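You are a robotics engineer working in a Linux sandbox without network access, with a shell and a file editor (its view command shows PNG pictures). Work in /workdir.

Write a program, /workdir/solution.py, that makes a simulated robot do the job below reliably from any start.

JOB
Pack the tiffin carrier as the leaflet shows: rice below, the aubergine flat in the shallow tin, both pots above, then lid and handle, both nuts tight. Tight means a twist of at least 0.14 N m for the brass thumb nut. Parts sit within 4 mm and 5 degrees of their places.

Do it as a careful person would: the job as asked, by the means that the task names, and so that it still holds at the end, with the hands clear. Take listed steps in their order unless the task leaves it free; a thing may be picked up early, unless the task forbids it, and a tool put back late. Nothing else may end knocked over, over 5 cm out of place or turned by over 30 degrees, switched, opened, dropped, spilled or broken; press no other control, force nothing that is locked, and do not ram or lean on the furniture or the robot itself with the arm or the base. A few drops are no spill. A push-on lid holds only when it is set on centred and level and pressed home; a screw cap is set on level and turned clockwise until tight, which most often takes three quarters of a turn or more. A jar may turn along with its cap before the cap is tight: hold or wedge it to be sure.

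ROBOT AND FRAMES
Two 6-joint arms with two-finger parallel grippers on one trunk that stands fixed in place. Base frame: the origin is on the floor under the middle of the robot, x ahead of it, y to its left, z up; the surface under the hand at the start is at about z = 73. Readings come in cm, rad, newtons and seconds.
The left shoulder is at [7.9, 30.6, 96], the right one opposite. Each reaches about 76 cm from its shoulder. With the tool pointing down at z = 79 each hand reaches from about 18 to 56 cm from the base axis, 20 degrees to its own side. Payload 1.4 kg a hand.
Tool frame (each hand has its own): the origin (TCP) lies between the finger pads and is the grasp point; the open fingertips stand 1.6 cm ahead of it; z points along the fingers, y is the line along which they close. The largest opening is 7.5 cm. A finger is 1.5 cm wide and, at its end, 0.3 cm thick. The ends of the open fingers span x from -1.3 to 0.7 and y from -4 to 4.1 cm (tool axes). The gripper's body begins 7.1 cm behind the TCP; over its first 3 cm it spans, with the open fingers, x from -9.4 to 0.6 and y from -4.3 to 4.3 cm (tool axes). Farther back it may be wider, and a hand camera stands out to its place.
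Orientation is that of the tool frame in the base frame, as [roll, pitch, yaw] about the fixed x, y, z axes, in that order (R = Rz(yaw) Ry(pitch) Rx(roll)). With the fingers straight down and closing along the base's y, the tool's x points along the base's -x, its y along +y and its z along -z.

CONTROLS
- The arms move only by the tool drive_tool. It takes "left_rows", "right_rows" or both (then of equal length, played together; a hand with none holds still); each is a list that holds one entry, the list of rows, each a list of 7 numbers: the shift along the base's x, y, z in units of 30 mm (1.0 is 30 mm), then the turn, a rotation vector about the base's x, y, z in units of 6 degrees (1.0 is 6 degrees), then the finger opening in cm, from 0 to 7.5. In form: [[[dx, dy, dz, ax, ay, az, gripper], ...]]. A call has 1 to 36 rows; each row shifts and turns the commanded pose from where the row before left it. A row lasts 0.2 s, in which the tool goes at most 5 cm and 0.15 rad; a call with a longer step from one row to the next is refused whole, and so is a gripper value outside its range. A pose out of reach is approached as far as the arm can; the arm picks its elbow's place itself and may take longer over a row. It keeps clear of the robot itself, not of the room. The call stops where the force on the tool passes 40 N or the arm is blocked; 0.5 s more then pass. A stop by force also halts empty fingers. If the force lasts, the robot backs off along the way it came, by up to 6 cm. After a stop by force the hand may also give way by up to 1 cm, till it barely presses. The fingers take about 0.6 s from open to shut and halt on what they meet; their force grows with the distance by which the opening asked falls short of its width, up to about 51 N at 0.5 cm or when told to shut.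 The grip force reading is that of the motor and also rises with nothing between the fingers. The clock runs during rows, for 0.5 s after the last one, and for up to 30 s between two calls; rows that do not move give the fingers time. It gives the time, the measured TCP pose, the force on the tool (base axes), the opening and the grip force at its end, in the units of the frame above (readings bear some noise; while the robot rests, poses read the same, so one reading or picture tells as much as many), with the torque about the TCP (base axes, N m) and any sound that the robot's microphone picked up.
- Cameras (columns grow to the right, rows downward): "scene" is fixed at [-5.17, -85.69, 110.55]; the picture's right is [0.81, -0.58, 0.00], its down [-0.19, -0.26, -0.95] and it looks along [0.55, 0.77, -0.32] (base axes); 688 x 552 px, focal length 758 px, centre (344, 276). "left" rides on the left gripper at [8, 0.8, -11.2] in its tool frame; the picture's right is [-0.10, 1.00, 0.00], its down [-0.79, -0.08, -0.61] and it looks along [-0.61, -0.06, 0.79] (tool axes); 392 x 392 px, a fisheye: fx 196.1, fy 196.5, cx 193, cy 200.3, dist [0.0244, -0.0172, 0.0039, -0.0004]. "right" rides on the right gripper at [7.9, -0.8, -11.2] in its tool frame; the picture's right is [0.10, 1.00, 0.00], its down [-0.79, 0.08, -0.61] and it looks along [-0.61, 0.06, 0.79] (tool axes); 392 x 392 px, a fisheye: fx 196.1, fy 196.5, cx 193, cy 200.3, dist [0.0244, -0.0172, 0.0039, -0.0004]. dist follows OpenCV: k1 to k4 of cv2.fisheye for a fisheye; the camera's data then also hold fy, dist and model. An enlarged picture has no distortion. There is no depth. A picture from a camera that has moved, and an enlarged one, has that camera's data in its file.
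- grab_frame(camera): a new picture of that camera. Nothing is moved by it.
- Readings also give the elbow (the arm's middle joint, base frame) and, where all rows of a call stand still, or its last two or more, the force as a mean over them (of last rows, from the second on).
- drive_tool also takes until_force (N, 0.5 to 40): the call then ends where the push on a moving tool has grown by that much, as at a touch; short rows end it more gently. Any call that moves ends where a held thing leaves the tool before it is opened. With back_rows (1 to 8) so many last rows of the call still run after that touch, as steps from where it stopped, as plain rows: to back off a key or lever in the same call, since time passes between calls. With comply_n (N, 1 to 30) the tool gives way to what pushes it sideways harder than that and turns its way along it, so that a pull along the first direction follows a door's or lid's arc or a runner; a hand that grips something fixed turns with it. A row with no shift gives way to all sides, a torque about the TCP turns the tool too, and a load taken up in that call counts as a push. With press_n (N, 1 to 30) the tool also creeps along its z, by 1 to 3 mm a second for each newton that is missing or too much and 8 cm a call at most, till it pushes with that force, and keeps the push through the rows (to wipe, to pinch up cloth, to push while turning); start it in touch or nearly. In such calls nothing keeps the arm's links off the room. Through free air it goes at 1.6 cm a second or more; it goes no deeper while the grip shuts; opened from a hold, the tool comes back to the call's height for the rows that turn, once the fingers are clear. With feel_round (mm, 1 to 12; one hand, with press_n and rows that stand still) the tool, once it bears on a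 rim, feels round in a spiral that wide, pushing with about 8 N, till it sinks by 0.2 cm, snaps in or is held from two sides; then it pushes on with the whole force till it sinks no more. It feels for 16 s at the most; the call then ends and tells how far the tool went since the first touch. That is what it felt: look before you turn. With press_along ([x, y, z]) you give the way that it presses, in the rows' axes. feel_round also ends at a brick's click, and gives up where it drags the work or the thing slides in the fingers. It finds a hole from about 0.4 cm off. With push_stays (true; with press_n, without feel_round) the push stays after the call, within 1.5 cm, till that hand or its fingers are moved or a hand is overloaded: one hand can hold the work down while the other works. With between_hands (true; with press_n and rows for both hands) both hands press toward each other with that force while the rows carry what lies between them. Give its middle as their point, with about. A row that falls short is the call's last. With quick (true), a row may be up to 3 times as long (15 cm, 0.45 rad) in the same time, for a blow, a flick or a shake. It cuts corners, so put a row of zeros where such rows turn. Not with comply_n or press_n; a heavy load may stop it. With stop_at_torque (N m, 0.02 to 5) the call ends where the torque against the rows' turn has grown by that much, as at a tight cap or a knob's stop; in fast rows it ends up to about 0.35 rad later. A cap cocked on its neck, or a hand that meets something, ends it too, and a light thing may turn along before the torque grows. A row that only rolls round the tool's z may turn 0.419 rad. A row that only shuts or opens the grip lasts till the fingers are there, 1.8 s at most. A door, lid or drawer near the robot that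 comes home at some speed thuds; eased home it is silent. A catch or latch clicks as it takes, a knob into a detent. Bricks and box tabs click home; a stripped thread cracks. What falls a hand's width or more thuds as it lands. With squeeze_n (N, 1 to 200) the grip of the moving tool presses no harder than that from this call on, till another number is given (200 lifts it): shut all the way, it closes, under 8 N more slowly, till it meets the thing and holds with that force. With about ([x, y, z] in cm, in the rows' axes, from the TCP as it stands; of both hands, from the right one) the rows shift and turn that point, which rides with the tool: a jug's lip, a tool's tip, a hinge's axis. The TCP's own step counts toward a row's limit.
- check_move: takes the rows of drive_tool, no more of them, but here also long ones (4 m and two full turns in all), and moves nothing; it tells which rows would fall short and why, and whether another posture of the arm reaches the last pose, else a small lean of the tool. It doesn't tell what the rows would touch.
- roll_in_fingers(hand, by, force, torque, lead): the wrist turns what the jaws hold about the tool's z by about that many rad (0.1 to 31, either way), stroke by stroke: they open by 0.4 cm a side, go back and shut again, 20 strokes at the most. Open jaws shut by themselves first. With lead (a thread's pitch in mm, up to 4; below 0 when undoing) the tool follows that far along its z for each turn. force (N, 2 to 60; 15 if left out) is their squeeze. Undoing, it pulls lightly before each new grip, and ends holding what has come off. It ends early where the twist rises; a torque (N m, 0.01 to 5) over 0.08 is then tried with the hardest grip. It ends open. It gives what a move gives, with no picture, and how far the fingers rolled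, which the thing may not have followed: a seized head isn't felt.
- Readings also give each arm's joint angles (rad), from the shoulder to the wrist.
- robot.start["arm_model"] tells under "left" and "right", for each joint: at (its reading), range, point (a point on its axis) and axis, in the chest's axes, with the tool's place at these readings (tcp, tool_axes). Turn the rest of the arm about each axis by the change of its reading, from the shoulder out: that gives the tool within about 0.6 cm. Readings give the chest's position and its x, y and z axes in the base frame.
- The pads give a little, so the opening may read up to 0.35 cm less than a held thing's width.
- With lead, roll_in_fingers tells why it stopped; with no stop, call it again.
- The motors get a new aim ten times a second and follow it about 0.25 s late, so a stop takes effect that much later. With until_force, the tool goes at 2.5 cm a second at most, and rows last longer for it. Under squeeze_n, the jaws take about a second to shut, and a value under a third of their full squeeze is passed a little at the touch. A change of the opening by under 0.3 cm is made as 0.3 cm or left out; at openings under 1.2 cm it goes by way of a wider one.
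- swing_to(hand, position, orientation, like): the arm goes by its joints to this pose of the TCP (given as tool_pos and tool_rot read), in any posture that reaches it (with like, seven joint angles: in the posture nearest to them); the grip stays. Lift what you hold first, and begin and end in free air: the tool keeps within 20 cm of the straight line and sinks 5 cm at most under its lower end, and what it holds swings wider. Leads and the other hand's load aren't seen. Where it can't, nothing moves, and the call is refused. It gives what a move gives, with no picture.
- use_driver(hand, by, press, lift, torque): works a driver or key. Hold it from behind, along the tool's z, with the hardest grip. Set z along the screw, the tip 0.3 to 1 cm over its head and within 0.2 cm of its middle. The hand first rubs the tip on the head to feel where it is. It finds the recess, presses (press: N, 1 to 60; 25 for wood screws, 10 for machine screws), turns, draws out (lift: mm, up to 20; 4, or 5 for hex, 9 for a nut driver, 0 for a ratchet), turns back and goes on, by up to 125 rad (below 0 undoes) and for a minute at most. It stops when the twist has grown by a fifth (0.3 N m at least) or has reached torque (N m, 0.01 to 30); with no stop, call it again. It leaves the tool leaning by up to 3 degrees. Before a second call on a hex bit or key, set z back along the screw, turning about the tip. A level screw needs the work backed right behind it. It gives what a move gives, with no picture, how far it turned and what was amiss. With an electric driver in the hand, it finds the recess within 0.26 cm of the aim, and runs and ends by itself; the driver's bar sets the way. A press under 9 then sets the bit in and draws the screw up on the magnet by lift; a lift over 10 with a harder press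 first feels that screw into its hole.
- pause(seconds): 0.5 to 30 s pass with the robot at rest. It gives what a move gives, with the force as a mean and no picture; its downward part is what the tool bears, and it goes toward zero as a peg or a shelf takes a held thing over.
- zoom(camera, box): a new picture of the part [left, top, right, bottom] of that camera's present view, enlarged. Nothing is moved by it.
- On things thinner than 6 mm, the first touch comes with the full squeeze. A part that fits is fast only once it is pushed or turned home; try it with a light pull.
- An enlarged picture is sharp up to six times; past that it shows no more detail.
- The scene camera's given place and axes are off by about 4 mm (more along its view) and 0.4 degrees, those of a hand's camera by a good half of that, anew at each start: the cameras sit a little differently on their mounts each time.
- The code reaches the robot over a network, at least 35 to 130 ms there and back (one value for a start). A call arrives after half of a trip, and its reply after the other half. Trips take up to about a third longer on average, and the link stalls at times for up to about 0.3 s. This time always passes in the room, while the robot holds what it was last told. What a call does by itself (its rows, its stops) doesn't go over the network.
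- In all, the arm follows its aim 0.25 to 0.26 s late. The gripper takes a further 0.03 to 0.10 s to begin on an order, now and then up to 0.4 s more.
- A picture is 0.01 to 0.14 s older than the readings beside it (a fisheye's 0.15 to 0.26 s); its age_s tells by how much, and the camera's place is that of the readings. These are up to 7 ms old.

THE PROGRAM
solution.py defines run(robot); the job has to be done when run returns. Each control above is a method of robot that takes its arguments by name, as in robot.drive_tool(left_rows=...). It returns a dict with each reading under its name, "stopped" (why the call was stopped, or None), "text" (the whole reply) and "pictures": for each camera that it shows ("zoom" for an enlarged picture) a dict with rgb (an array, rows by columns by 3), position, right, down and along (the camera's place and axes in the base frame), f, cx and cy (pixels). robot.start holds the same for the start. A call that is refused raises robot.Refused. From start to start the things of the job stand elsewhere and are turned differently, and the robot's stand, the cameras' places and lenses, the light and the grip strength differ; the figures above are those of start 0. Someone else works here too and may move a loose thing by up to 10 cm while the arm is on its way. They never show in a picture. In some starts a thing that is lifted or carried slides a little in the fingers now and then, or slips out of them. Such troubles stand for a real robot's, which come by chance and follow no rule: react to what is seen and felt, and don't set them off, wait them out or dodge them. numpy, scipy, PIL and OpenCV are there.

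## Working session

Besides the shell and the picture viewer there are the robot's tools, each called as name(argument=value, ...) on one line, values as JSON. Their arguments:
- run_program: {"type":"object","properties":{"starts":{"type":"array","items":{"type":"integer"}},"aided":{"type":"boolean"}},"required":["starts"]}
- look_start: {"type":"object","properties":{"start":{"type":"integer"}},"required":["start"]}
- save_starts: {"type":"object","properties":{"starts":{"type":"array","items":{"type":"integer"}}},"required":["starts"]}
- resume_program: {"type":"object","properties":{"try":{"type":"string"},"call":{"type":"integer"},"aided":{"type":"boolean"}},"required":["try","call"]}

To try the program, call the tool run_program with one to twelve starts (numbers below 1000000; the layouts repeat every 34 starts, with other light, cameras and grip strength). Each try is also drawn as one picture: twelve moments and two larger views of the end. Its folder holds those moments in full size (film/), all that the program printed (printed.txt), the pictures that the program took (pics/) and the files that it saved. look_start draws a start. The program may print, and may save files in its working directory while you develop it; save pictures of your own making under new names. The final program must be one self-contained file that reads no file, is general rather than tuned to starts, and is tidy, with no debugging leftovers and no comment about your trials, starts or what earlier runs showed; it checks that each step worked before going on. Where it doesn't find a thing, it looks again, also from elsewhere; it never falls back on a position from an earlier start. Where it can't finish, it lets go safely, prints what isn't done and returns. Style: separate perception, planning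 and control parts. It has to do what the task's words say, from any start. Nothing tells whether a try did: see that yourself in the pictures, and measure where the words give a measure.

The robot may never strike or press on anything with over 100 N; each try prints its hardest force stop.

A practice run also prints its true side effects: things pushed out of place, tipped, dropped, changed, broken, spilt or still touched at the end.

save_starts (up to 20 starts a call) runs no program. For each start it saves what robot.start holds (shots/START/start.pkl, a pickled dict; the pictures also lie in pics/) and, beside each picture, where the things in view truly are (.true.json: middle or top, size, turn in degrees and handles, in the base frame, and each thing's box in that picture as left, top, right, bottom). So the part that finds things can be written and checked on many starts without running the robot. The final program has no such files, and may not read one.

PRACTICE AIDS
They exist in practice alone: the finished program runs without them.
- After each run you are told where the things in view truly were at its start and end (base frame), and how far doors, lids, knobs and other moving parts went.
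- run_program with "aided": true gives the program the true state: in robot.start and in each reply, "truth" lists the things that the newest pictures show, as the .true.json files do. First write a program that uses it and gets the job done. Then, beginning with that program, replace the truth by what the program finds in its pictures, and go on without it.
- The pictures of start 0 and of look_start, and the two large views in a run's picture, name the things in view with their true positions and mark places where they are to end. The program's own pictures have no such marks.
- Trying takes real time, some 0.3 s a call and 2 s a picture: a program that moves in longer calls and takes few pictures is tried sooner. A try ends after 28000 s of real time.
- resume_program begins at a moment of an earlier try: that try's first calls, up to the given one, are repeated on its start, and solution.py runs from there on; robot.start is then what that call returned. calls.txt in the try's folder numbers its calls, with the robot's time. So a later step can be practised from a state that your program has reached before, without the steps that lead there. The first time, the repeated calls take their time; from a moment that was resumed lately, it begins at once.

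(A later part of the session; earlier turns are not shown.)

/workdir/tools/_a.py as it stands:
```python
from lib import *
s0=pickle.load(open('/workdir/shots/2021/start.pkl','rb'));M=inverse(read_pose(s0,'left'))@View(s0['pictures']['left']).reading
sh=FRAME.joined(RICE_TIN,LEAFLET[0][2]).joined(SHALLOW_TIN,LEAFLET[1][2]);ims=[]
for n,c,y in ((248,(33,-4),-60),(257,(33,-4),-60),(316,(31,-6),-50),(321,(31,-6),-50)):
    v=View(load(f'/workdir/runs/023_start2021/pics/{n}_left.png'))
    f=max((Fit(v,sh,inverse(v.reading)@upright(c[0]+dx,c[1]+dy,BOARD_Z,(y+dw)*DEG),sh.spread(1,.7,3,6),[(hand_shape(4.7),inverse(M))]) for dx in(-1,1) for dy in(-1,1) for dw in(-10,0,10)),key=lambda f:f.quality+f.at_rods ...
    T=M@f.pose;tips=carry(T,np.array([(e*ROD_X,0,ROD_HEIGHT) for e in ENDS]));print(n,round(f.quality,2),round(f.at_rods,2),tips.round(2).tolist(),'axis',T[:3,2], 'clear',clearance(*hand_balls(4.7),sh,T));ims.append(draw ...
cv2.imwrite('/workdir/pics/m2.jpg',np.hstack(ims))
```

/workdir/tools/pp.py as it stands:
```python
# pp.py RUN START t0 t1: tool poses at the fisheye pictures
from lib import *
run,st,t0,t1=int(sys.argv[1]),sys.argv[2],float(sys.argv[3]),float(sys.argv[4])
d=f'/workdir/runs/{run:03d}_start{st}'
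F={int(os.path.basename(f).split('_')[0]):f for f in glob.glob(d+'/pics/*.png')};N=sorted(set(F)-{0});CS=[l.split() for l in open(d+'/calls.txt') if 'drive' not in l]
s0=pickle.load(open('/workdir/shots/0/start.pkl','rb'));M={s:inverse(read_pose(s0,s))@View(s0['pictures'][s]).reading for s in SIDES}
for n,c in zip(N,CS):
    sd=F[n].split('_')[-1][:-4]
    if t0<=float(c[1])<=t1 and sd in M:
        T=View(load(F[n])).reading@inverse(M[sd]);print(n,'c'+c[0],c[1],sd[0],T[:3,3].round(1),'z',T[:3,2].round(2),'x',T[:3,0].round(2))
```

View /workdir/pics/m.jpg

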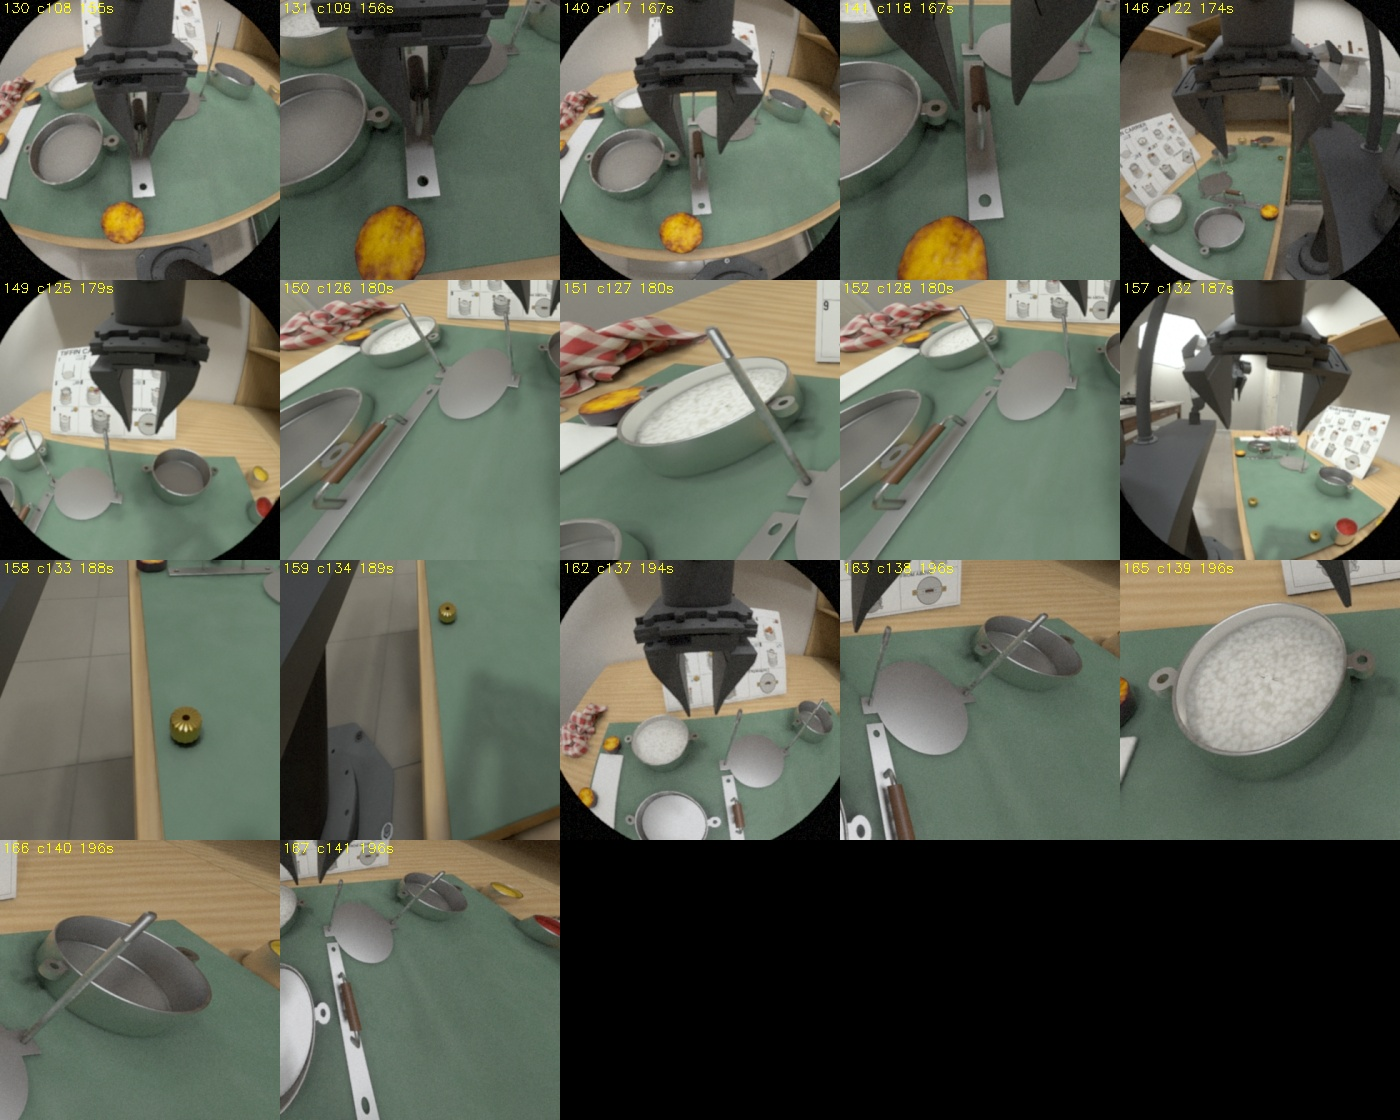

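```bash
cd /workdir/tools && sed -i 's/inverse(M))\])/inverse(M),0.2)])/' _a.py && python3 _a.py; grep -v "^    s" /tmp/f2033/log.txt | grep -v "^    p[0-9]* $" | cut -c1-200 | head -90
```

```text
248 0.47 0.38 [[-11.36, -0.63, -3.82], [2.79, 3.03, -6.11]] axis [-0.17  0.03 -0.99] clear 1.7377802898420394
257 0.46 0.36 [[-11.24, -0.67, -4.1], [2.93, 2.94, -6.35]] axis [-0.16  0.01 -0.99] clear 1.855621413688916
316 0.47 0.37 [[-11.37, -0.59, -3.16], [2.7, 2.93, -6.08]] axis [-0.2   0.   -0.98] clear 1.6729380797316062
321 0.48 0.4 [[-11.51, -0.67, -3.92], [2.56, 2.94, -6.76]] axis [-0.2   0.01 -0.98] clear 1.6210921194598604
[c0 p0 t0 w0 u0] STEP get_bearings []
    went left [ 32.  10. 100.] hd0 ln9 room0.22 off [0. 0.]
    went left [40. 16. 99.] hd-74 ln6 room0.16 off [0. 0.]
    p5 hand 90 boar 83 
    went left [ 27.  30. 100.] hd-0 ln-0 room0.16 off [0.03 0.  ]
    p8 boar 76 hand 91 
    went right [ 32. -10. 100.] hd0 ln9 room0.22 off [0. 0.]
    p10 boar 74 hand 89 
    went right [ 40. -16.  99.] hd74 ln6 room0.25 off [0.02 0.  ]
    p13 boar 65 plat 79 hand 94 
    went right [ 27. -30. 100.] hd-0 ln-0 room0.24 off [0.03 0.  ]
    p15 boar 84 hand 84 
    went left [40.  34.  99.5] hd0 ln32 room0.79 off [0.03 0.  ]
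    p18 boar 69 plat 83 hand 93 
    JUMP (np.float64(4.255222137251454), np.float64(0.5229332884776148))
    p20 boar 69 plat 83 
    p21 ?roun 79v100p100 ?dal! 54v77p22 ?chut! 55v80p8 
    p22 ?roun 67v98p97 ?dal! 35v99p56 ?chut! 54v82p23 
    p24 ?lid! 39v100p100 ?fram 46v83p100 ?shal 79v100p87 ?rice! 34v100p39 ?deep 42v100p87 
    p25 ?rice 82v100p100 ?lid 48s15v100p100 ?fram! 31v76p93 ?deep 78v100p0 
    p20 ?lid 44v72p100 ?fram 73v55p100 
[c20 p28 t0 w6 u6] discover left rice [56.5 28.7 76.6] t0; shallow [39.4 26.8 75.7] t0; round [57.  42.7 75. ] t0; round [42.1 45.9 75.6] t0 | missing ['frame', 'round', 'deep', 'dal', 'chutney', 'lid
    went left [ 27.  30. 100.] hd-0 ln-0 room0.14 off [0.06 0.  ]
    p28 ?chut 45v100p73 ?dal! 36v100p0 
    went right [ 40.  -22.   99.5] hd30 ln15 room0.49 off [0.04 0.  ]
    p31 boar 74 plat 83 shal 67s14 rice 67 
    JUMP (np.float64(3.0338010845129135), np.float64(0.04588724570210399))
    p33 boar 75 plat 84 shal 61 rice 57s10 
    p35 ?chut 80v100p100 ?roun 71v100p24 ?dal 79v100p0 
    p34 ?roun 50v100p100 ?dal 84v100p100 
    p36 ?lid 86v100p100 ?fram! 36v62p100 ?deep! 17s18v94p66 
    p38 ?nut 88v100p95 ?roun! 51v100p26 
    p39 ?deep 80v100p95 ?fram! 25s11v73p99 
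    p40 ?nut 82v100p68 ?roun! 32v100p28 
[c33 p33 t0 w10 u10] discover right deep [ 56.2 -12.4  76.6] t0; dal [ 55.2 -35.7  75. ] t1; chutney [ 45.1 -30.3  76.3] t1; lid [38.7 -9.5 75.5] t0; bar [35.3  8.1 76.7] t0; nut [ 28.9 -13.5  75. ] t
    went right [ 27. -30. 100.] hd-0 ln-0 room0.25 off [0.04 0.  ]
    p33 ?bar 72v100p65 
    went left [40.  10.  99.5] hd-30 ln32 room0.77 off [0.06 0.  ]
    p43 boar 84 bar 65 deep 61 plat 87 lid 80 shal 54 rice 65s9 chut 64s10 
    p47 boar 85 bar 78s11 shal 78 rice 74 deep 51 lid 77s15 
[c47 p47 t0 w11 u11] discover left frame [50.8  7.7 82.8] t0 | missing ['round']
    went left [28.  46.  99.5] hd30 ln15 room0.41 off [0.06 0.  ]
    p47 ?fram 73v100p100 
    p53 boar 85 plat 94 fram 68 shal 67 rice 69 
[c53 p53 t0 w11 u11] discover left  | missing ['round']
    went left [52.  46.  99.5] hd30 ln32 room0.61 off [0.04 0.  ]
    p53 ?roun! 59v100p0 
    JUMP (np.float64(2.0306589909146933), np.float64(0.5240556389464245))
[c55 p55 t0 w12 u12] discover left  | missing ['round']
    went left [ 27.  30. 100.] hd-0 ln-0 room0.14 off [0.09 0.  ]
    p55 boar 95 plat 96 fram 89 rice 68s12 roun 56s24 
    went right [ 28.  -34.   99.5] hd-0 ln15 room0.48 off [0.02 0.  ]
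    p58 boar 89 plat 90 fram 69 shal 67 bar 63 rice 67 deep 61 lid 71 
    JUMP (np.float64(3.0640205388934967), np.float64(0.050547751542796386))
[c60 p60 t0 w12 u12] discover right  | missing ['round']
    went right [ 52.  -34.   99.5] hd-0 ln32 room0.82 off [0.06 0.  ]
    p60 boar 93 fram 60s11 bar 61 deep 50 plat 90 lid 81 shal 52 rice 65 chut 70 
    JUMP (np.float64(3.306358584375864), np.float64(0.02692397694095983))
[c64 p64 t0 w12 u12] discover right  | missing ['round']
    went right [ 27. -30. 100.] hd-0 ln-0 room0.25 off [0.01 0.  ]
    p64 boar 93 fram 97 deep 67 chut 87 dal 65 
    went left [28.  22.  99.5] hd-30 ln15 room0.39 off [0.02 0.  ]
    p67 boar 82 fram 62 bar 68 deep 58 plat 90 lid 82 shal 57s15 rice 67 chut 68 
    p71 boar 85 plat 93 fram 70 shal 68 bar 66 rice 70 deep 60 lid 65 
[c71 p72 t0 w13 u13] discover left round [28.7 18.3 75. ] t0 | missing []
[c71 p72 t0 w13 u13] STEP pack ['rice']
[c71 p72 t0 w19 u19] SITE (array([33.63,  5.93]), 29) ['handle']
[c71 p72 t0 w19 u19] STEP clear_away []
[c71 p72 t0 w19 u19] PICK handle left [35.1  8.2 78.8] hd-91 ln0 room0.78 cost1.4
    open3.5
    went right [ 26.  -22.   99.5] hd75 ln55 room0.46 off [0.03 0.  ]
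    p72 ?roun 85v100p100 
    SKIPPED 71 right
    JUMP (np.float64(26.228335320110805), np.float64(1.0592280734235302))
    went left [35.1  8.2 83.3] hd-91 ln0 room0.64 off [0.07 0.  ]
    p80 boar 87 fram 62 lid 78 bar 75 deep! 37v55p99 plat 83 shal 68 rice 57 chut 70 nut 64 dal! 27v11p100 
    DIVERGED 80 left
```

```bash
cd /workdir && cat src/32_estimate.py
```

```text
# =============================================================================
# Perception: one Kalman filter for the arms' errors and the things' places
# =============================================================================

class Hand:
    """Where a hand truly is: its reading, put right by errors of the shoulder and joints.

    A joint's error has a fixed offset, a sag under the arm's weight, a part
    that drifts with the posture and some play.
    """

    DRIFT = np.array([0.1, 0.12, 0.15, 0.25, 0.25, 0.25]) * DEG
    SIZES = np.r_[1.0, 0.5, 0.5, np.repeat([0.6, 2.2, 2.2, 1.2, 1.2], 3) * DEG, DRIFT, DRIFT / 2]

    def __init__(self, side, linkage, slot):
        self.side, self.linkage, self.slot = side, linkage, slot
        self.errors = np.zeros(len(self.SIZES))
        self.reading = self.pose = self.sensitivity = self.opening = self.mount = None

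    @property
    def shape(self):
        return hand_shape(round(self.opening, 2))

    def shoulder_error(self):
        return pose(self.linkage.base) @ twist(self.errors[:6]) @ pose(-self.linkage.base)

    def room(self, wanted):
        """For one true pose or many, the least angle that any joint has left."""
        angles = self.linkage.solve(inverse(self.shoulder_error()) @ wanted)[0] - self.errors[6:12]
        return np.minimum(angles - self.linkage.limits[:, 0], self.linkage.limits[:, 1] - angles).min(-1)

    def corrected(self, reading):
        """The true pose for a reading, and how it moves with each error."""
        _, axes, points = self.linkage.solve(reading)
        lever = (axes * np.cross(carry(reading, (-4, 0, -12)) - points, -EZ)).sum(1) / 30
        mix = np.hstack([np.eye(6), np.diag(lever), np.eye(6), np.eye(6)])
        result = self.shoulder_error()
        for axis, point, error in zip(axes, points, mix @ self.errors[6:]):
            turn = rot(axis * error)
            result = result @ pose(point - turn @ point, turn)
        return result @ reading, np.c_[adjoint(pose(self.linkage.base)),
                                       np.c_[np.cross(points, axes), axes].T @ mix]

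    def refresh(self):
        self.pose, self.sensitivity = self.corrected(self.reading)

    def reading_for(self, wanted):
        reading = wanted
        for _ in range(3):
            reading = reading @ inverse(self.corrected(reading)[0]) @ wanted
        return reading


class Body:
    """A thing or a camera; `local` is its pose in the frame of what carries it.

    Its `kind` is the shape that it had before other parts were joined to it.
    """

    def __init__(self, name, shape, slot):
        self.name, self.shape, self.kind, self.slot = name, shape, shape, slot
        self.local, self.parent = np.eye(4), None
        self.known = self.touched = False
        self.failed_grips = []

    @property
    def pose(self):
        return self.local if self.parent is None else self.parent.pose @ self.local

    @property
    def centre(self):
        return carry(self.pose, self.shape.middle)

    @property
    def loaded(self):
        return self.shape is not self.kind


class Estimate:
    """All that is believed about hands, cameras and things, with its covariance."""

    def __init__(self):
        self.hands, self.bodies = [], []
        self.covariance = np.zeros((0, 0))
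        self.board, self.platter = self.add('board', BOARD), self.add('platter', PLATTER)

    @property
    def things(self):
        missing = self.missing
        return [body for body in self.bodies if body.shape and body.known and body.parent not in missing]

    @property
    def missing(self):
        return [body for body in self.bodies if not body.known]

    def load(self, hand):
        """The thing that a hand carries, if any."""
        return next((body for body in self.things if body.parent is hand), None)

    def extend(self, spread):
        old = len(self.covariance)
        self.covariance = np.pad(self.covariance, (0, len(spread)))
        self.covariance[old:, old:] = spread
        return slice(old, old + len(spread))

    def add_hand(self, side, linkage):
        self.hands.append(Hand(side, linkage, self.extend(np.diag(Hand.SIZES ** 2))))
        return self.hands[-1]

    def add(self, name, shape=None):
        self.bodies.append(Body(name, shape, self.extend(np.zeros((6, 6)))))
        return self.bodies[-1]

    def sensitivity(self, item):
        """How an item's pose in the base frame moves with each unknown."""
        result = np.zeros((6, len(self.covariance)))
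        while isinstance(item, Body):
            result[:, item.slot] = adjoint(item.pose)
            item = item.parent
        if item is not None:
            result[:, item.slot] = item.sensitivity
        return result

    def relation(self, item, other):
        return adjoint(inverse(item.pose)) @ (self.sensitivity(item) - self.sensitivity(other))

    def spread(self, item, other=None):
        """The covariance of an item's pose as seen from another."""
        relation = self.relation(item, other)
        return relation @ self.covariance @ relation.T

    def hand_moved(self, hand, reading):
        """Takes a new reading; what was known of drift and play fades with the way gone."""
        if hand.reading is not None:
            way = abs(hand.linkage.solve(reading)[0] - hand.linkage.solve(hand.reading)[0])
            way = way + 0.5 * way.max()
            keep = np.r_[np.ones(18), np.exp(-way / 1.5), np.exp(-way / 0.02)]
            hand.errors *= keep
            self.covariance[hand.slot] *= keep[:, None]
            self.covariance[:, hand.slot] *= keep
            self.covariance[hand.slot, hand.slot] += np.diag((1 - keep ** 2) * Hand.SIZES ** 2)
        hand.reading = reading
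        hand.refresh()

    def loosen(self, body, spread):
        """A body may have moved by about this much."""
        self.covariance[body.slot, body.slot] += spread

    def put(self, body, local, spread, parent=None):
        """Forgets where a body was."""
        body.local, body.parent, body.known = local, parent, True
        self.covariance[body.slot] = self.covariance[:, body.slot] = 0
        self.loosen(body, spread)

    def hand_over(self, body, parent):
        """A body is carried by another parent from now on."""
        change = np.eye(len(self.covariance))
        change[body.slot] = self.relation(body, parent)
        self.covariance = change @ self.covariance @ change.T
        body.local, body.parent = inverse(parent.pose) @ body.pose if parent else body.pose, parent

    def merge(self, body, whole, local):
        """A body has become a part of another."""
        whole.shape = whole.shape.joined(body.shape, local)
        self.bodies.remove(body)

    def correct(self, step):
        for hand in self.hands:
            hand.errors += step[hand.slot]
            hand.refresh()
        for body in self.bodies:
            body.local = body.local @ twist(step[body.slot])

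    def absorb(self, camera, item, fit):
        """Takes in a fit of a thing or a hand to a camera's picture."""
        sizes, directions = np.linalg.eigh(fit.information)
        sizes, directions = np.sqrt(sizes[sizes > 1e-3]), directions[:, sizes > 1e-3].T
        root = sizes[:, None] * directions
        noise = np.eye(len(root)) + root @ fit.shape.vagueness(inverse(fit.pose)[:3, 3]) @ root.T
        rows = root @ self.relation(item, camera)
        shared = self.covariance @ rows.T
        gain = shared @ np.linalg.inv(rows @ shared + noise)
        total = np.zeros(len(gain))
        for _ in range(2):
            offset = untwist(inverse(item.pose) @ camera.pose @ fit.pose)
            step = gain @ (root @ offset + directions @ fit.pull / sizes + rows @ total) - total
            self.correct(step)
            total += step
        self.covariance -= gain @ shared.T
        self.covariance = (self.covariance + self.covariance.T) / 2

    def floor(self, points):
        """The height of the table, or of what stands on it, under some points."""
        heights = np.full(len(points), TABLE_Z)
        for body in self.things:
            if body.shape.floor and body.parent is None:
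                local = carry(inverse(levelled(body.pose)), points) * (1, 1, 0) + EZ * (body.shape.floor - 0.05)
                level = body.pose[2, 3] + body.shape.floor
                heights = np.maximum(heights, level * (body.shape.distance(local) < 0))
        return heights

    def vacant(self, point):
        return all(body.shape.distance(carry(inverse(body.pose), point)) > 0
                   for body in self.things if body.shape not in FIXED)

    def screens(self, camera, shape, place, item=None):
        """What may hide parts of a shape at some place from a camera."""
        into = inverse(camera.pose)
        target = carry(into @ place, shape.middle)
        found = [(STAND, into, 0.0)]
        for other in self.hands + self.things:
            frame = into @ other.pose
            middle = carry(frame, other.shape.middle)
            nearest = target * np.clip(middle @ target / (target @ target), 0, 1)
            if other not in (item, self.board) and \
                    np.linalg.norm(middle - nearest) < other.shape.extent + shape.extent:
                found.append((other.shape, frame, 0.1 if isinstance(other, Hand) else -0.03))
        return found
```

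```bash
cd /workdir && python3 - <<'EOF'
import cv2,glob,numpy as np
ims=[]
for n in (272,333,403,244):
    f=glob.glob(f'runs/023_start2021/pics/{n}_*.png')
    im=(255*(cv2.imread(f[0])/255)**.55).astype('u1')[::-1,::-1]
    if n!=244: im=cv2.resize(im[175:295,140:260],(392,392),interpolation=cv2.INTER_LANCZOS4)
    im=im.copy();cv2.putText(im,str(n),(2,12),0,.45,(0,255,255));ims.append(im)
for n in (250,259,270,275):
    f=glob.glob(f'runs/023_start2021/pics/{n}_*.png')
    im=(255*(cv2.imread(f[0])/255)**.55).astype('u1')[::-1,::-1].copy();cv2.putText(im,str(n),(2,12),0,.45,(0,255,255));ims.append(im)
cv2.imwrite('pics/m3.jpg',np.vstack([np.hstack(ims[:4]),np.hstack(ims[4:]),cv2.imread('pics/m2.jpg')[::-1,::-1]]))
EOF
```

```text
(no output)
```

View /workdir/pics/m3.jpg

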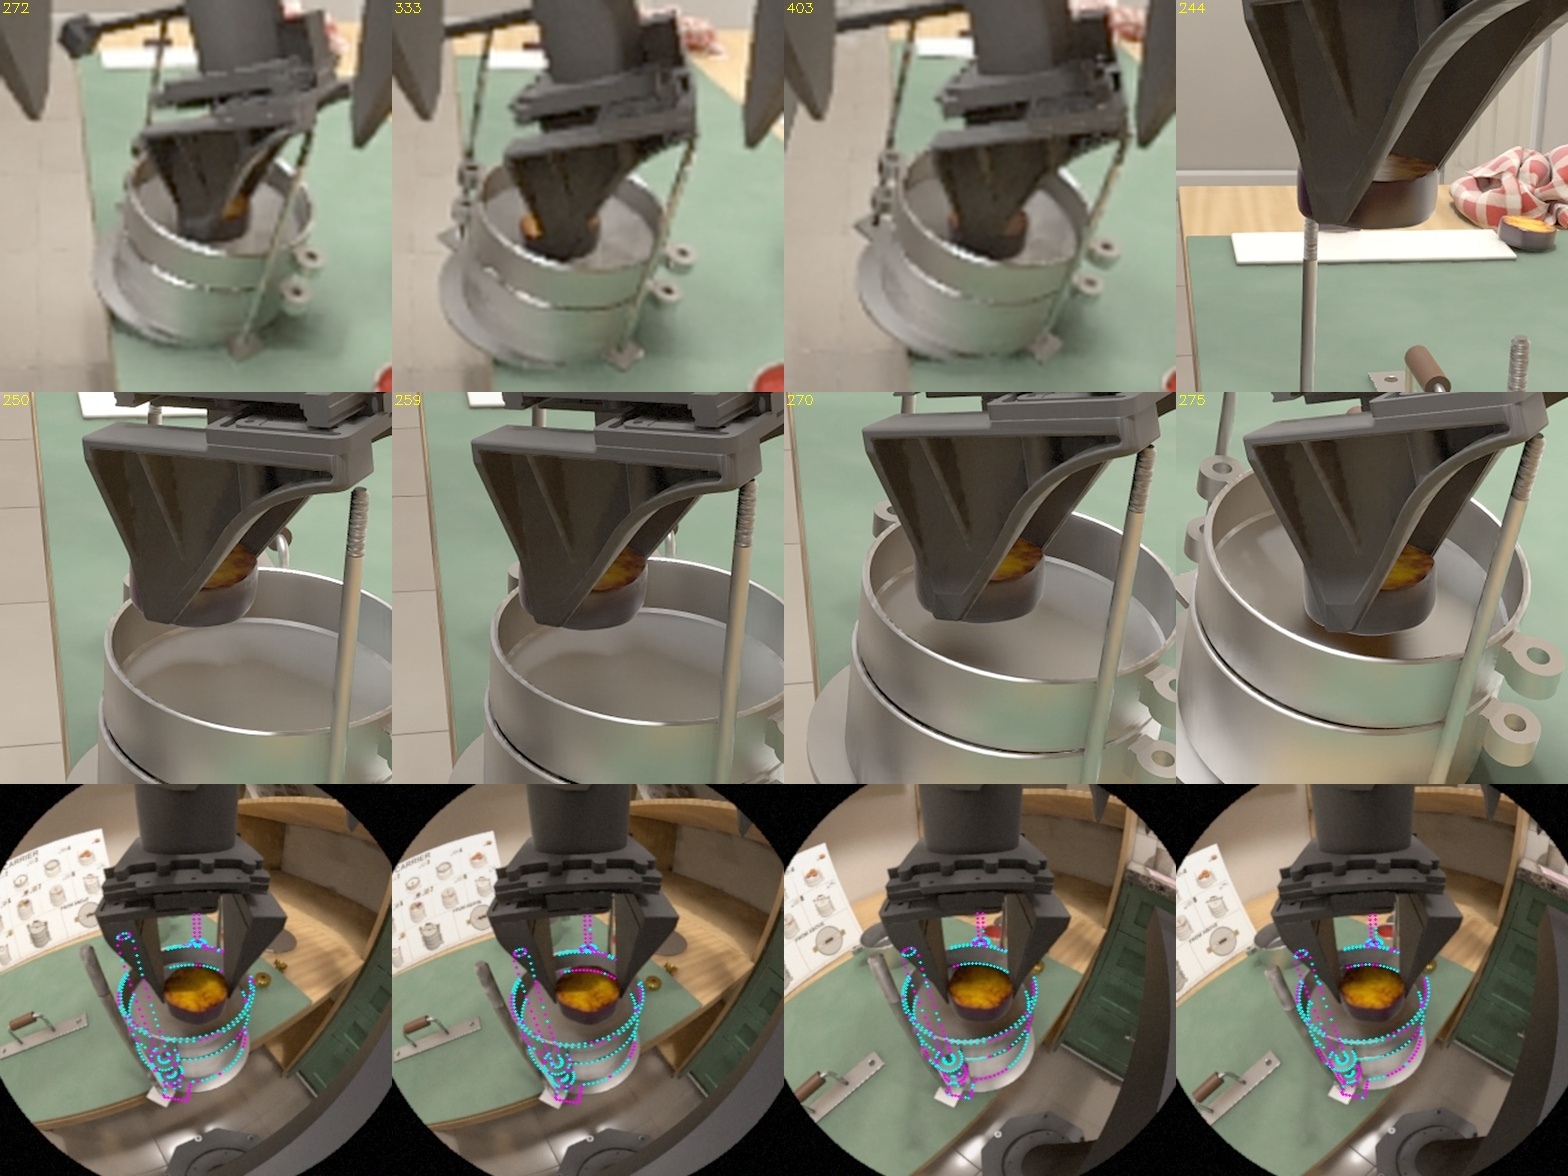

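```bash
cd /workdir && W=220 python3 tools/pm.py 23 2021 135 240 | tail -n 1; grep -v "^    s" /tmp/f2021/log.txt | grep -v "^    p[0-9]* $" | cut -c1-170 | grep -A60 "SET DOWN frame"
```

```text
41
[c94 p94 t0 w19 u19] SET DOWN frame [33.03 -4.11 74.17]
    went left [29.   2.1 91. ] hd29 ln23 room0.47 off [0.02 0.  ]
    p94 fram 74 
    p105 boar 69 fram 85 bar 77 plat 77 deep 62 shal 66s11 rice 72 lid 84 chut 77 
[c105 p105 t0 w19 u19] obs frame [32.1 -3.5 85. ] t2
[c105 p105 t0 w19 u19] release frame [33.  -4.1 82.6] t0
    open2.6
    p105 fram 85 
    p113 boar 86 fram 85 bar 76 plat 80 deep 62 shal 65s12 rice 76 lid 67 chut 77 
[c113 p113 t0 w20 u20] confirm frame [33.1 -3.9 82.8] t0
[c113 p113 t0 w20 u20] PICK rice tin left [49.5 35.1 79.2] hd90 ln22 room0.54 cost1.8
    open2.2
    went left [49.5 35.1 83.7] hd90 ln22 room0.52 off [0.08 0.  ]
    p113 fram 86 
    p117 boar 52 rice 70 plat 92 shal 68 roun 70 roun 95 
[c117 p117 t0 w20 u20] confirm rice [55.7 35.7 76.6] t0
    p117 rice 70 
    p121 boar 60 rice 73 plat 90 shal 69 roun 78 roun 70 
[c121 p121 t0 w21 u21] confirm rice [55.7 35.8 76.6] t1
    grip left 0.0 -> 0.2 0.0
[c121 p121 t0 w21 u21] INSERT rice tin left [38.1 -0.3 79.8] hd-61 ln22 room1.11
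    went left [38.  -0.3 97.7] hd-61 ln22 room0.46 off [0.09 0.  ]
    p121 rice 73 
    p136 boar 82 rice 73 fram 48s15 bar 79 deep 64 
    p136 fram 47 rice 73 
[c136 p138 t0 w21 u21] obs rice rel [ 0.47 -1.72 18.02] ax[-1.5  0.6] y0.3 sd[0.04 0.05 0.05]
    p138 fram! 22v26p100 rice 69s18 
    p143 boar 79 fram 48 rice 73 bar 84 deep 61 
    p143 fram 49 rice 73 
[c143 p145 t0 w22 u22] obs rice rel [ 0.08  0.35 14.96] ax[-0.5 -0.2] y-0.8 sd[0.04 0.04 0.04]
    p145 fram! 13v44p100 rice 75s15 
    p151 boar 81 fram 50 rice 74 bar 83 deep 64 
    p151 fram 50 rice 73 
[c151 p153 t0 w22 u22] obs rice rel [ 0.01  0.03 14.22] ax[-0.5 -0.3] y-0.7 sd[0.04 0.04 0.04]
    p153 fram! 16v47p100 rice 74 
    p160 boar 83 fram 52 rice 72 bar 81 deep 62 
    p160 fram 52 rice 72 
[c160 p162 t0 w23 u23] obs rice rel [-0.03  0.14 12.93] ax[-0.6 -0.6] y-0.7 sd[0.04 0.04 0.04]
    p162 fram! 15v50p86 rice 74 
    p164 boar! 36v12p100 fram 44 bar 76 rice 68 deep 64 lid 88 
    p164 fram! 42v40p49 rice 68 
[c164 p166 t0 w23 u23] obs rice rel [-0.21  0.39  1.46] ax[ 0.2 -0.7] y0.7 sd[0.05 0.04 0.04]
[c164 p166 t0 w23 u23] release rice rel [-0.02  0.05  0.36] ax[ 0.3 -0.7] y0.6 sd[0.12 0.09 0.08]
    open2.2
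    p166 fram! 21v55p73 rice 75s9 
    p173 boar 68 fram! 37v62p60 bar 81 rice 63 deep 67 lid 64 chut 76 
    p174 fram! 30v49p77 rice 58s11 
[c173 p175 t0 w24 u24] obs rice rel [-0.24  0.37  0.56] ax[-0.  -0.7] y0.7 sd[0.22 0.22 0.05]
[c173 p175 t0 w24 u24] SETBACK the rice tin does not sit right
[c173 p175 t0 w24 u24] STEP g []
    p175 fram! 27v51p100 rice 80s18 
    JUMP (np.float64(43.75052561638499), np.float64(0.5849404031935703))
[c177 p177 t0 w24 u24] discover left  | missing ['frame']
    DIVERGED 177 right
```

View /workdir/pics/m.jpg

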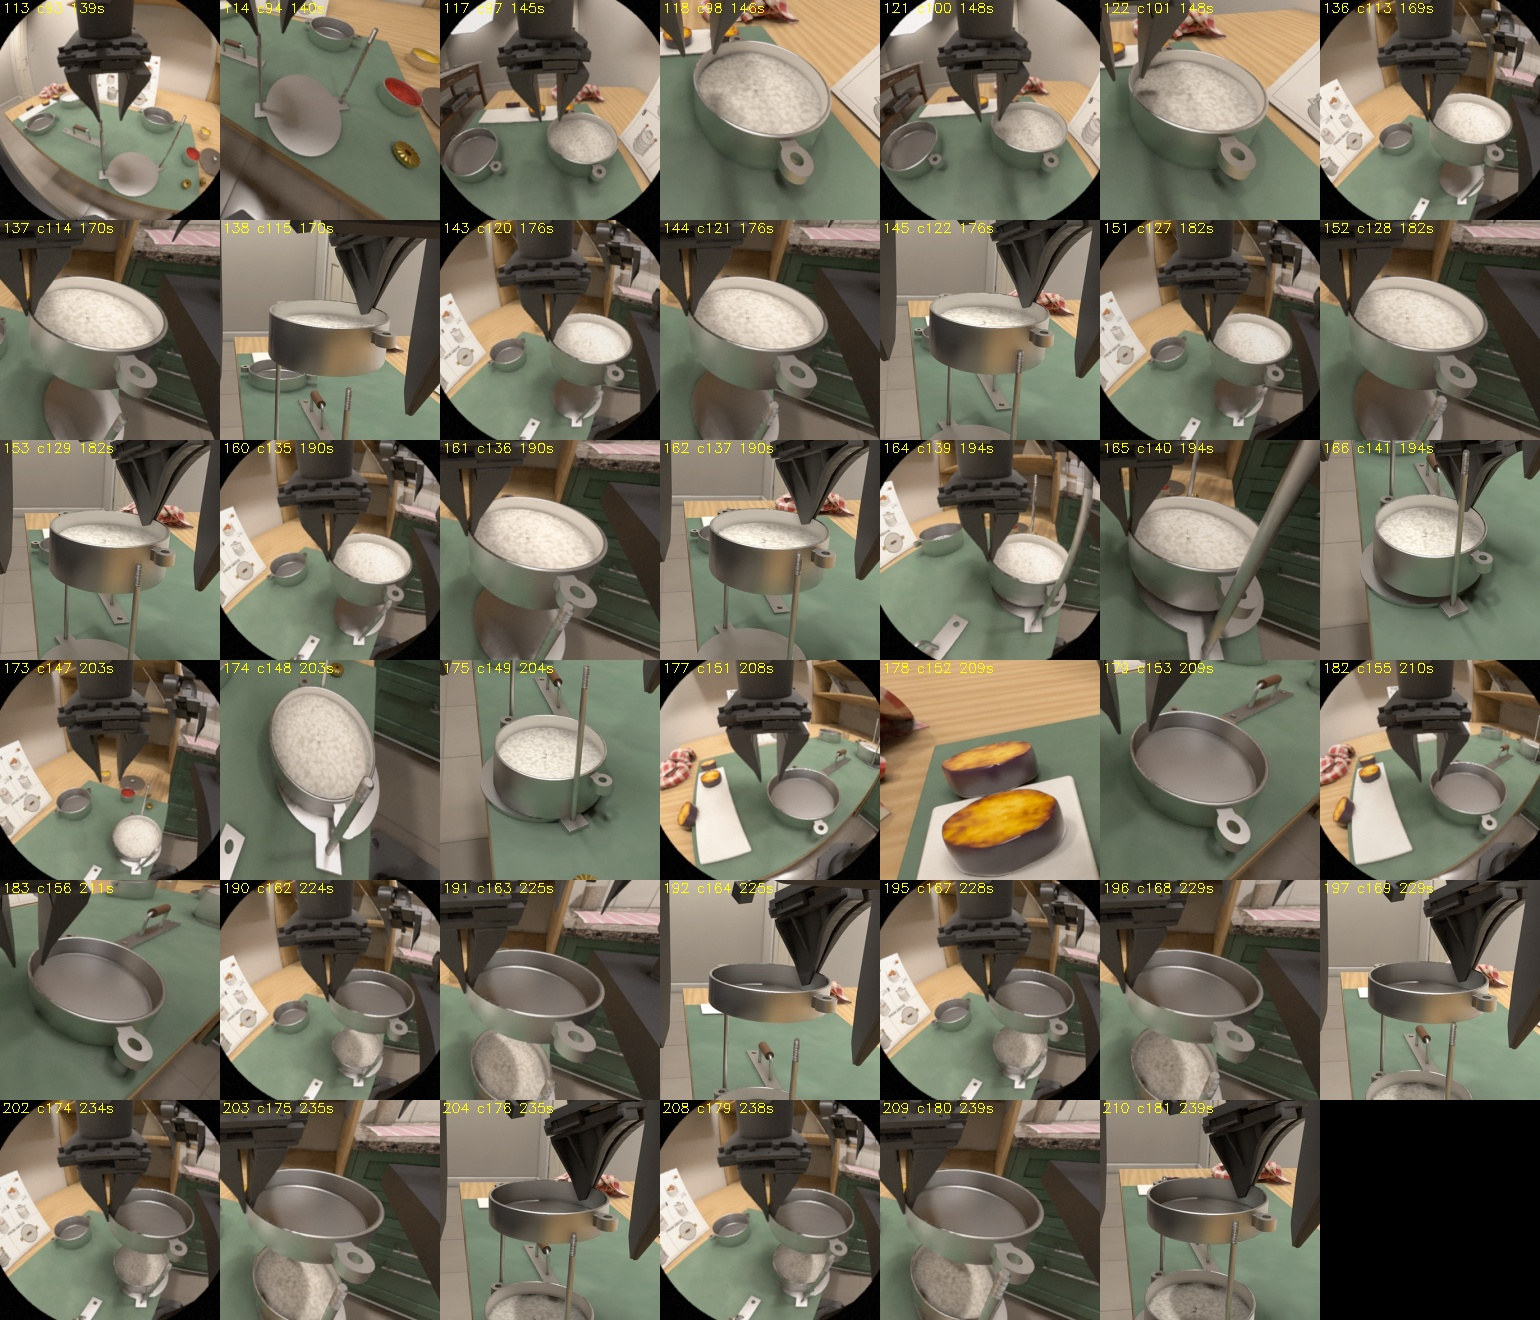

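```bash
cd /workdir && W=220 python3 tools/pm.py 23 2033 60 150 | tail -n 1; cd tools; python3 pp.py 23 2033 0 150 | cut -c1-90;  python3 pp.py 23 2033 170 290 | awk '$4=="r"' | cut -c1-90; sed -n 240,342p ../src/30_fit.py
```

```text
28
5 c4 8.1 l [ 31.9   9.9 100.1] z [ 0.14 -0.01 -0.99] x [-0.99  0.01 -0.14]
8 c6 11.7 l [40.3 15.8 98.3] z [ 0.04 -0.1  -0.99] x [-0.29  0.95 -0.11]
10 c8 15.8 l [26.9 29.6 99.2] z [-0.   -0.01 -1.  ] x [-1.    0.01  0.  ]
13 c10 19.1 r [ 32.  -10.1  99.9] z [ 0.15  0.01 -0.99] x [-0.99 -0.02 -0.15]
15 c12 23.0 r [ 41.3 -17.   99. ] z [ 0.14  0.11 -0.98] x [-0.21 -0.97 -0.13]
18 c14 26.6 r [ 27.7 -31.7  98.7] z [ 0.1 -0.  -1. ] x [-0.99 -0.1  -0.1 ]
20 c16 29.7 l [39.9 29.6 98.8] z [ 0.43  0.28 -0.86] x [-0.72 -0.46 -0.51]
31 c25 38.9 l [27.7 31.5 99.8] z [ 0.01  0.02 -1.  ] x [-1.   -0.05 -0.01]
33 c27 41.6 r [ 40.6 -23.6  99.5] z [ 0.32  0.12 -0.94] x [-0.79 -0.51 -0.33]
43 c36 48.5 r [ 28.1 -31.5  99.5] z [ 0.12  0.   -0.99] x [-0.99 -0.1  -0.12]
47 c39 53.1 l [40.6 12.  99.2] z [ 0.45 -0.25 -0.86] x [-0.76  0.4  -0.51]
53 c44 58.8 l [28.8 47.9 99.8] z [ 0.23  0.16 -0.96] x [-0.82 -0.5  -0.28]
55 c46 62.2 l [52.1 48.2 99.3] z [ 0.53  0.02 -0.85] x [-0.85 -0.03 -0.53]
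58 c48 66.1 l [28.  31.3 99.7] z [-0.   -0.02 -1.  ] x [-1.   -0.02  0.  ]
60 c50 68.3 r [ 28.4 -36.8  99.7] z [ 0.33 -0.05 -0.94] x [-0.94 -0.05 -0.33]
64 c53 72.9 r [ 52.8 -36.5 101.1] z [ 0.63 -0.02 -0.78] x [-0.77 -0.1  -0.63]
67 c56 76.7 r [ 28.5 -31.7  99.7] z [ 0.11  0.   -0.99] x [-0.99 -0.07 -0.11]
71 c59 80.6 l [28.5 23.9 99.3] z [ 0.21 -0.1  -0.97] x [-0.86  0.45 -0.23]
76 c63 92.0 l [26.6 30.  99.1] z [ 0.15 -0.54 -0.82] x [-0.26  0.78 -0.56]
80 c66 97.0 r [39.4 -7.7 81.3] z [ 0.25  0.13 -0.96] x [-0.79 -0.54 -0.29]
85 c71 100.1 r [39.4 -7.9 79.4] z [ 0.26  0.14 -0.96] x [-0.79 -0.54 -0.29]
97 c80 116.0 r [ 42.7 -44.4  78.8] z [ 0.27 -0.11 -0.96] x [-0.94  0.18 -0.29]
104 c86 123.3 r [ 42.6 -44.7  80.1] z [ 0.28 -0.11 -0.95] x [-0.94  0.17 -0.29]
110 c91 130.8 r [ 27.3 -27.6 100.1] z [ 0.26  0.64 -0.72] x [-0.07 -0.73 -0.68]
114 c95 136.3 l [35.8 12.7 82.8] z [-0.01  0.   -1.  ] x [-0.02  1.    0.  ]
119 c99 138.7 l [35.3 12.1 81.4] z [-0.02  0.01 -1.  ] x [-0.02  1.    0.01]
149 c125 179.0 r [50.8 -2.3 94.4] z [ 0.46  0.04 -0.89] x [-0.89 -0.03 -0.46]
157 c132 187.1 r [ 27.3 -27.7  99.5] z [ 0.29  0.64 -0.71] x [-0.08 -0.73 -0.68]
175 c148 208.2 r [50.9 -2.2 94.4] z [ 0.46  0.05 -0.89] x [-0.89 -0.04 -0.46]
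183 c156 216.9 r [ 27.1 -27.8  99.5] z [ 0.29  0.64 -0.72] x [-0.09 -0.73 -0.68]
200 c171 236.6 r [50.9 -2.2 94.4] z [ 0.46  0.04 -0.89] x [-0.89 -0.03 -0.46]
209 c179 245.3 r [ 27.1 -27.6  99.5] z [ 0.28  0.64 -0.71] x [-0.08 -0.72 -0.69]
224 c193 264.3 r [50.7 -1.5 94.8] z [ 0.47  0.06 -0.88] x [-0.88 -0.05 -0.47]
233 c201 272.8 r [ 27.2 -27.2  99.5] z [ 0.28  0.65 -0.71] x [-0.08 -0.72 -0.69]
    """A shape's pose in the frame of a camera, from one picture.

    `guess` and `spread` are the expected pose and the covariance of its twist.
    `screens` lists (shape, pose, margin) of what may stand in the way.
    """

    def __init__(self, view, shape, guess, spread, screens=()):
        self.view, self.shape, self.screens = view, shape, screens
        self.guess, self.spread = guess, spread + 1e-9 * np.eye(6)
        self.stiffness = np.linalg.inv(self.spread)
        self.pose = guess
        self.quality = self.at_rods = self.painted = self.share = self.surprise = 0
        self.information, self.pull = np.zeros((6, 6)), np.zeros(6)
        if self.search():
            self.refine()

    @property
    def merit(self):
        return self.quality + 0.5 * self.painted - 0.003 * self.surprise

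    @property
    def good(self):
        """Enough to confirm a thing where it was expected."""
        pallor = ramp(self.painted, 0.5, 0.15) * (self.shape.paint in COLOURED)
        return self.quality > 0.42 + 0.2 * pallor and self.surprise < 60

    @property
    def convincing(self):
        """Enough to name a thing that was not expected."""
        if self.shape.paint in COLOURED:
            return self.good and self.painted > 0.3 and self.quality > 0.82 - 0.25 * self.painted
        if self.shape is BAR:
            return self.good and self.painted > 0.3 and self.merit > 0.76
        return self.good and self.quality > 0.58 and self.painted > (0.25 if self.shape.paint == 'steel' else 0.6)

    def trace(self):
        trace = Trace(self.view, self.shape, self.pose, self.screens)
        return trace if len(trace.points) > 8 else None

    def search(self):
        """Sifts random poses from coarse to fine; tells whether the shape is in view."""
        random = np.random.default_rng(0)
        root = np.linalg.cholesky(self.spread)
        elite, tolerance = np.zeros((1, 6)), np.inf
        for stage in range(7):
            trace = self.trace()
            if not trace:
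                return False
            motion = trace.motion.reshape(-1, 6) @ root
            sizes, directions = np.linalg.eigh(2 * motion.T @ motion / len(motion))
            sizes = np.sqrt(sizes.clip(1e-9))
            if sizes[-1] < 1:
                break
            width = np.minimum(1.2 if stage == 0 else 0.7, tolerance / sizes)
            tolerance = max(1.5, min(tolerance / 1.7, sizes[-1] / 4))
            count = 900 if stage == 0 and sizes[-1] > 6 else 250
            twists = np.vstack([elite, elite[random.integers(len(elite), size=count)]
                                + (random.normal(size=(count, 6)) * width) @ (root @ directions).T])
            strain = twists + untwist(inverse(self.guess) @ self.pose)
            score = (trace.nearness(twists, tolerance, 1 + len(trace.points) // 130)
                     + 0.5 * trace.painted(twists) - 0.003 * ((strain @ self.stiffness) * strain).sum(1))
            poses = [self.pose @ twist(twists[k]) for k in np.argsort(-score)[:10]]
            self.pose = poses[0]
            elite = np.array([untwist(inverse(self.pose) @ other) for other in poses])
            if tolerance == 1.5 and stage:
                break
        return True

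    def refine(self):
        """Robust least squares on the distances from the outline to the edges."""
        for span in (5, 3.5, 2.5, 2.5):
            trace = self.trace()
            if not trace:
                return
            slope = np.einsum('ni,nij->nj', trace.normals, trace.motion)
            offset, trust = trace.offsets(span)
            member = (trace.curves == np.unique(trace.curves)[:, None]).astype(float)
            strain = untwist(inverse(self.guess) @ self.pose)
            noise = np.hypot(0.7, self.shape.roughness * np.linalg.norm(slope[:, :3], axis=1))
            rows = np.c_[slope, offset] / noise[:, None]
            step = np.zeros(6)
            for _ in range(4):
                miss = rows[:, 6] - rows[:, :6] @ step
                weight = trust / (1 + (miss * 2.5 / span) ** 2)
                # Blur and chamfers shift a whole curve, so each curve may have a bias.
                sums = member @ (rows * weight[:, None])
                normal = rows.T @ (rows * weight[:, None]) - sums.T @ (sums / (member @ weight + 3)[:, None])
                step = np.linalg.solve(normal[:6, :6] + self.stiffness,
                                       normal[:6, 6] - self.stiffness @ strain)
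            self.pose = self.pose @ twist(step)
        matches, outer = trust * np.exp(-0.5 * (miss / 1.2) ** 2), abs(trace.points[:, 0]) > 6.7
        self.quality, self.at_rods = matches.mean(), matches[outer].sum() / max(outer.sum(), 20)
        self.painted, self.share = trace.painted(step[None])[0], trace.share
        if self.shape is NUT:  # a patch of food or wood may look like brass, but does not stand out
            self.quality *= ramp(trace.spill(NUT), 0.6, 0.25)
        if self.shape is BAR:  # its plate mirrors what is round it, so it is known by its wooden grip
            wood = matches[trace.points[:, 2] > BAR_GRIP - 0.9]
            pixels = self.view.project(carry(self.pose, strip((-1.5, -0.5, 0.5, 1.5), [0], BAR_GRIP)))[0]
            self.painted = sample(self.view.paint('wood'), pixels[None]).mean() * wood.sum() / max(len(wood), 10)
        self.surprise = (strain + step) @ self.stiffness @ (strain + step)
        self.information, self.pull = normal[:6, :6], normal[:6, 6] - normal[:6, :6] @ step
```

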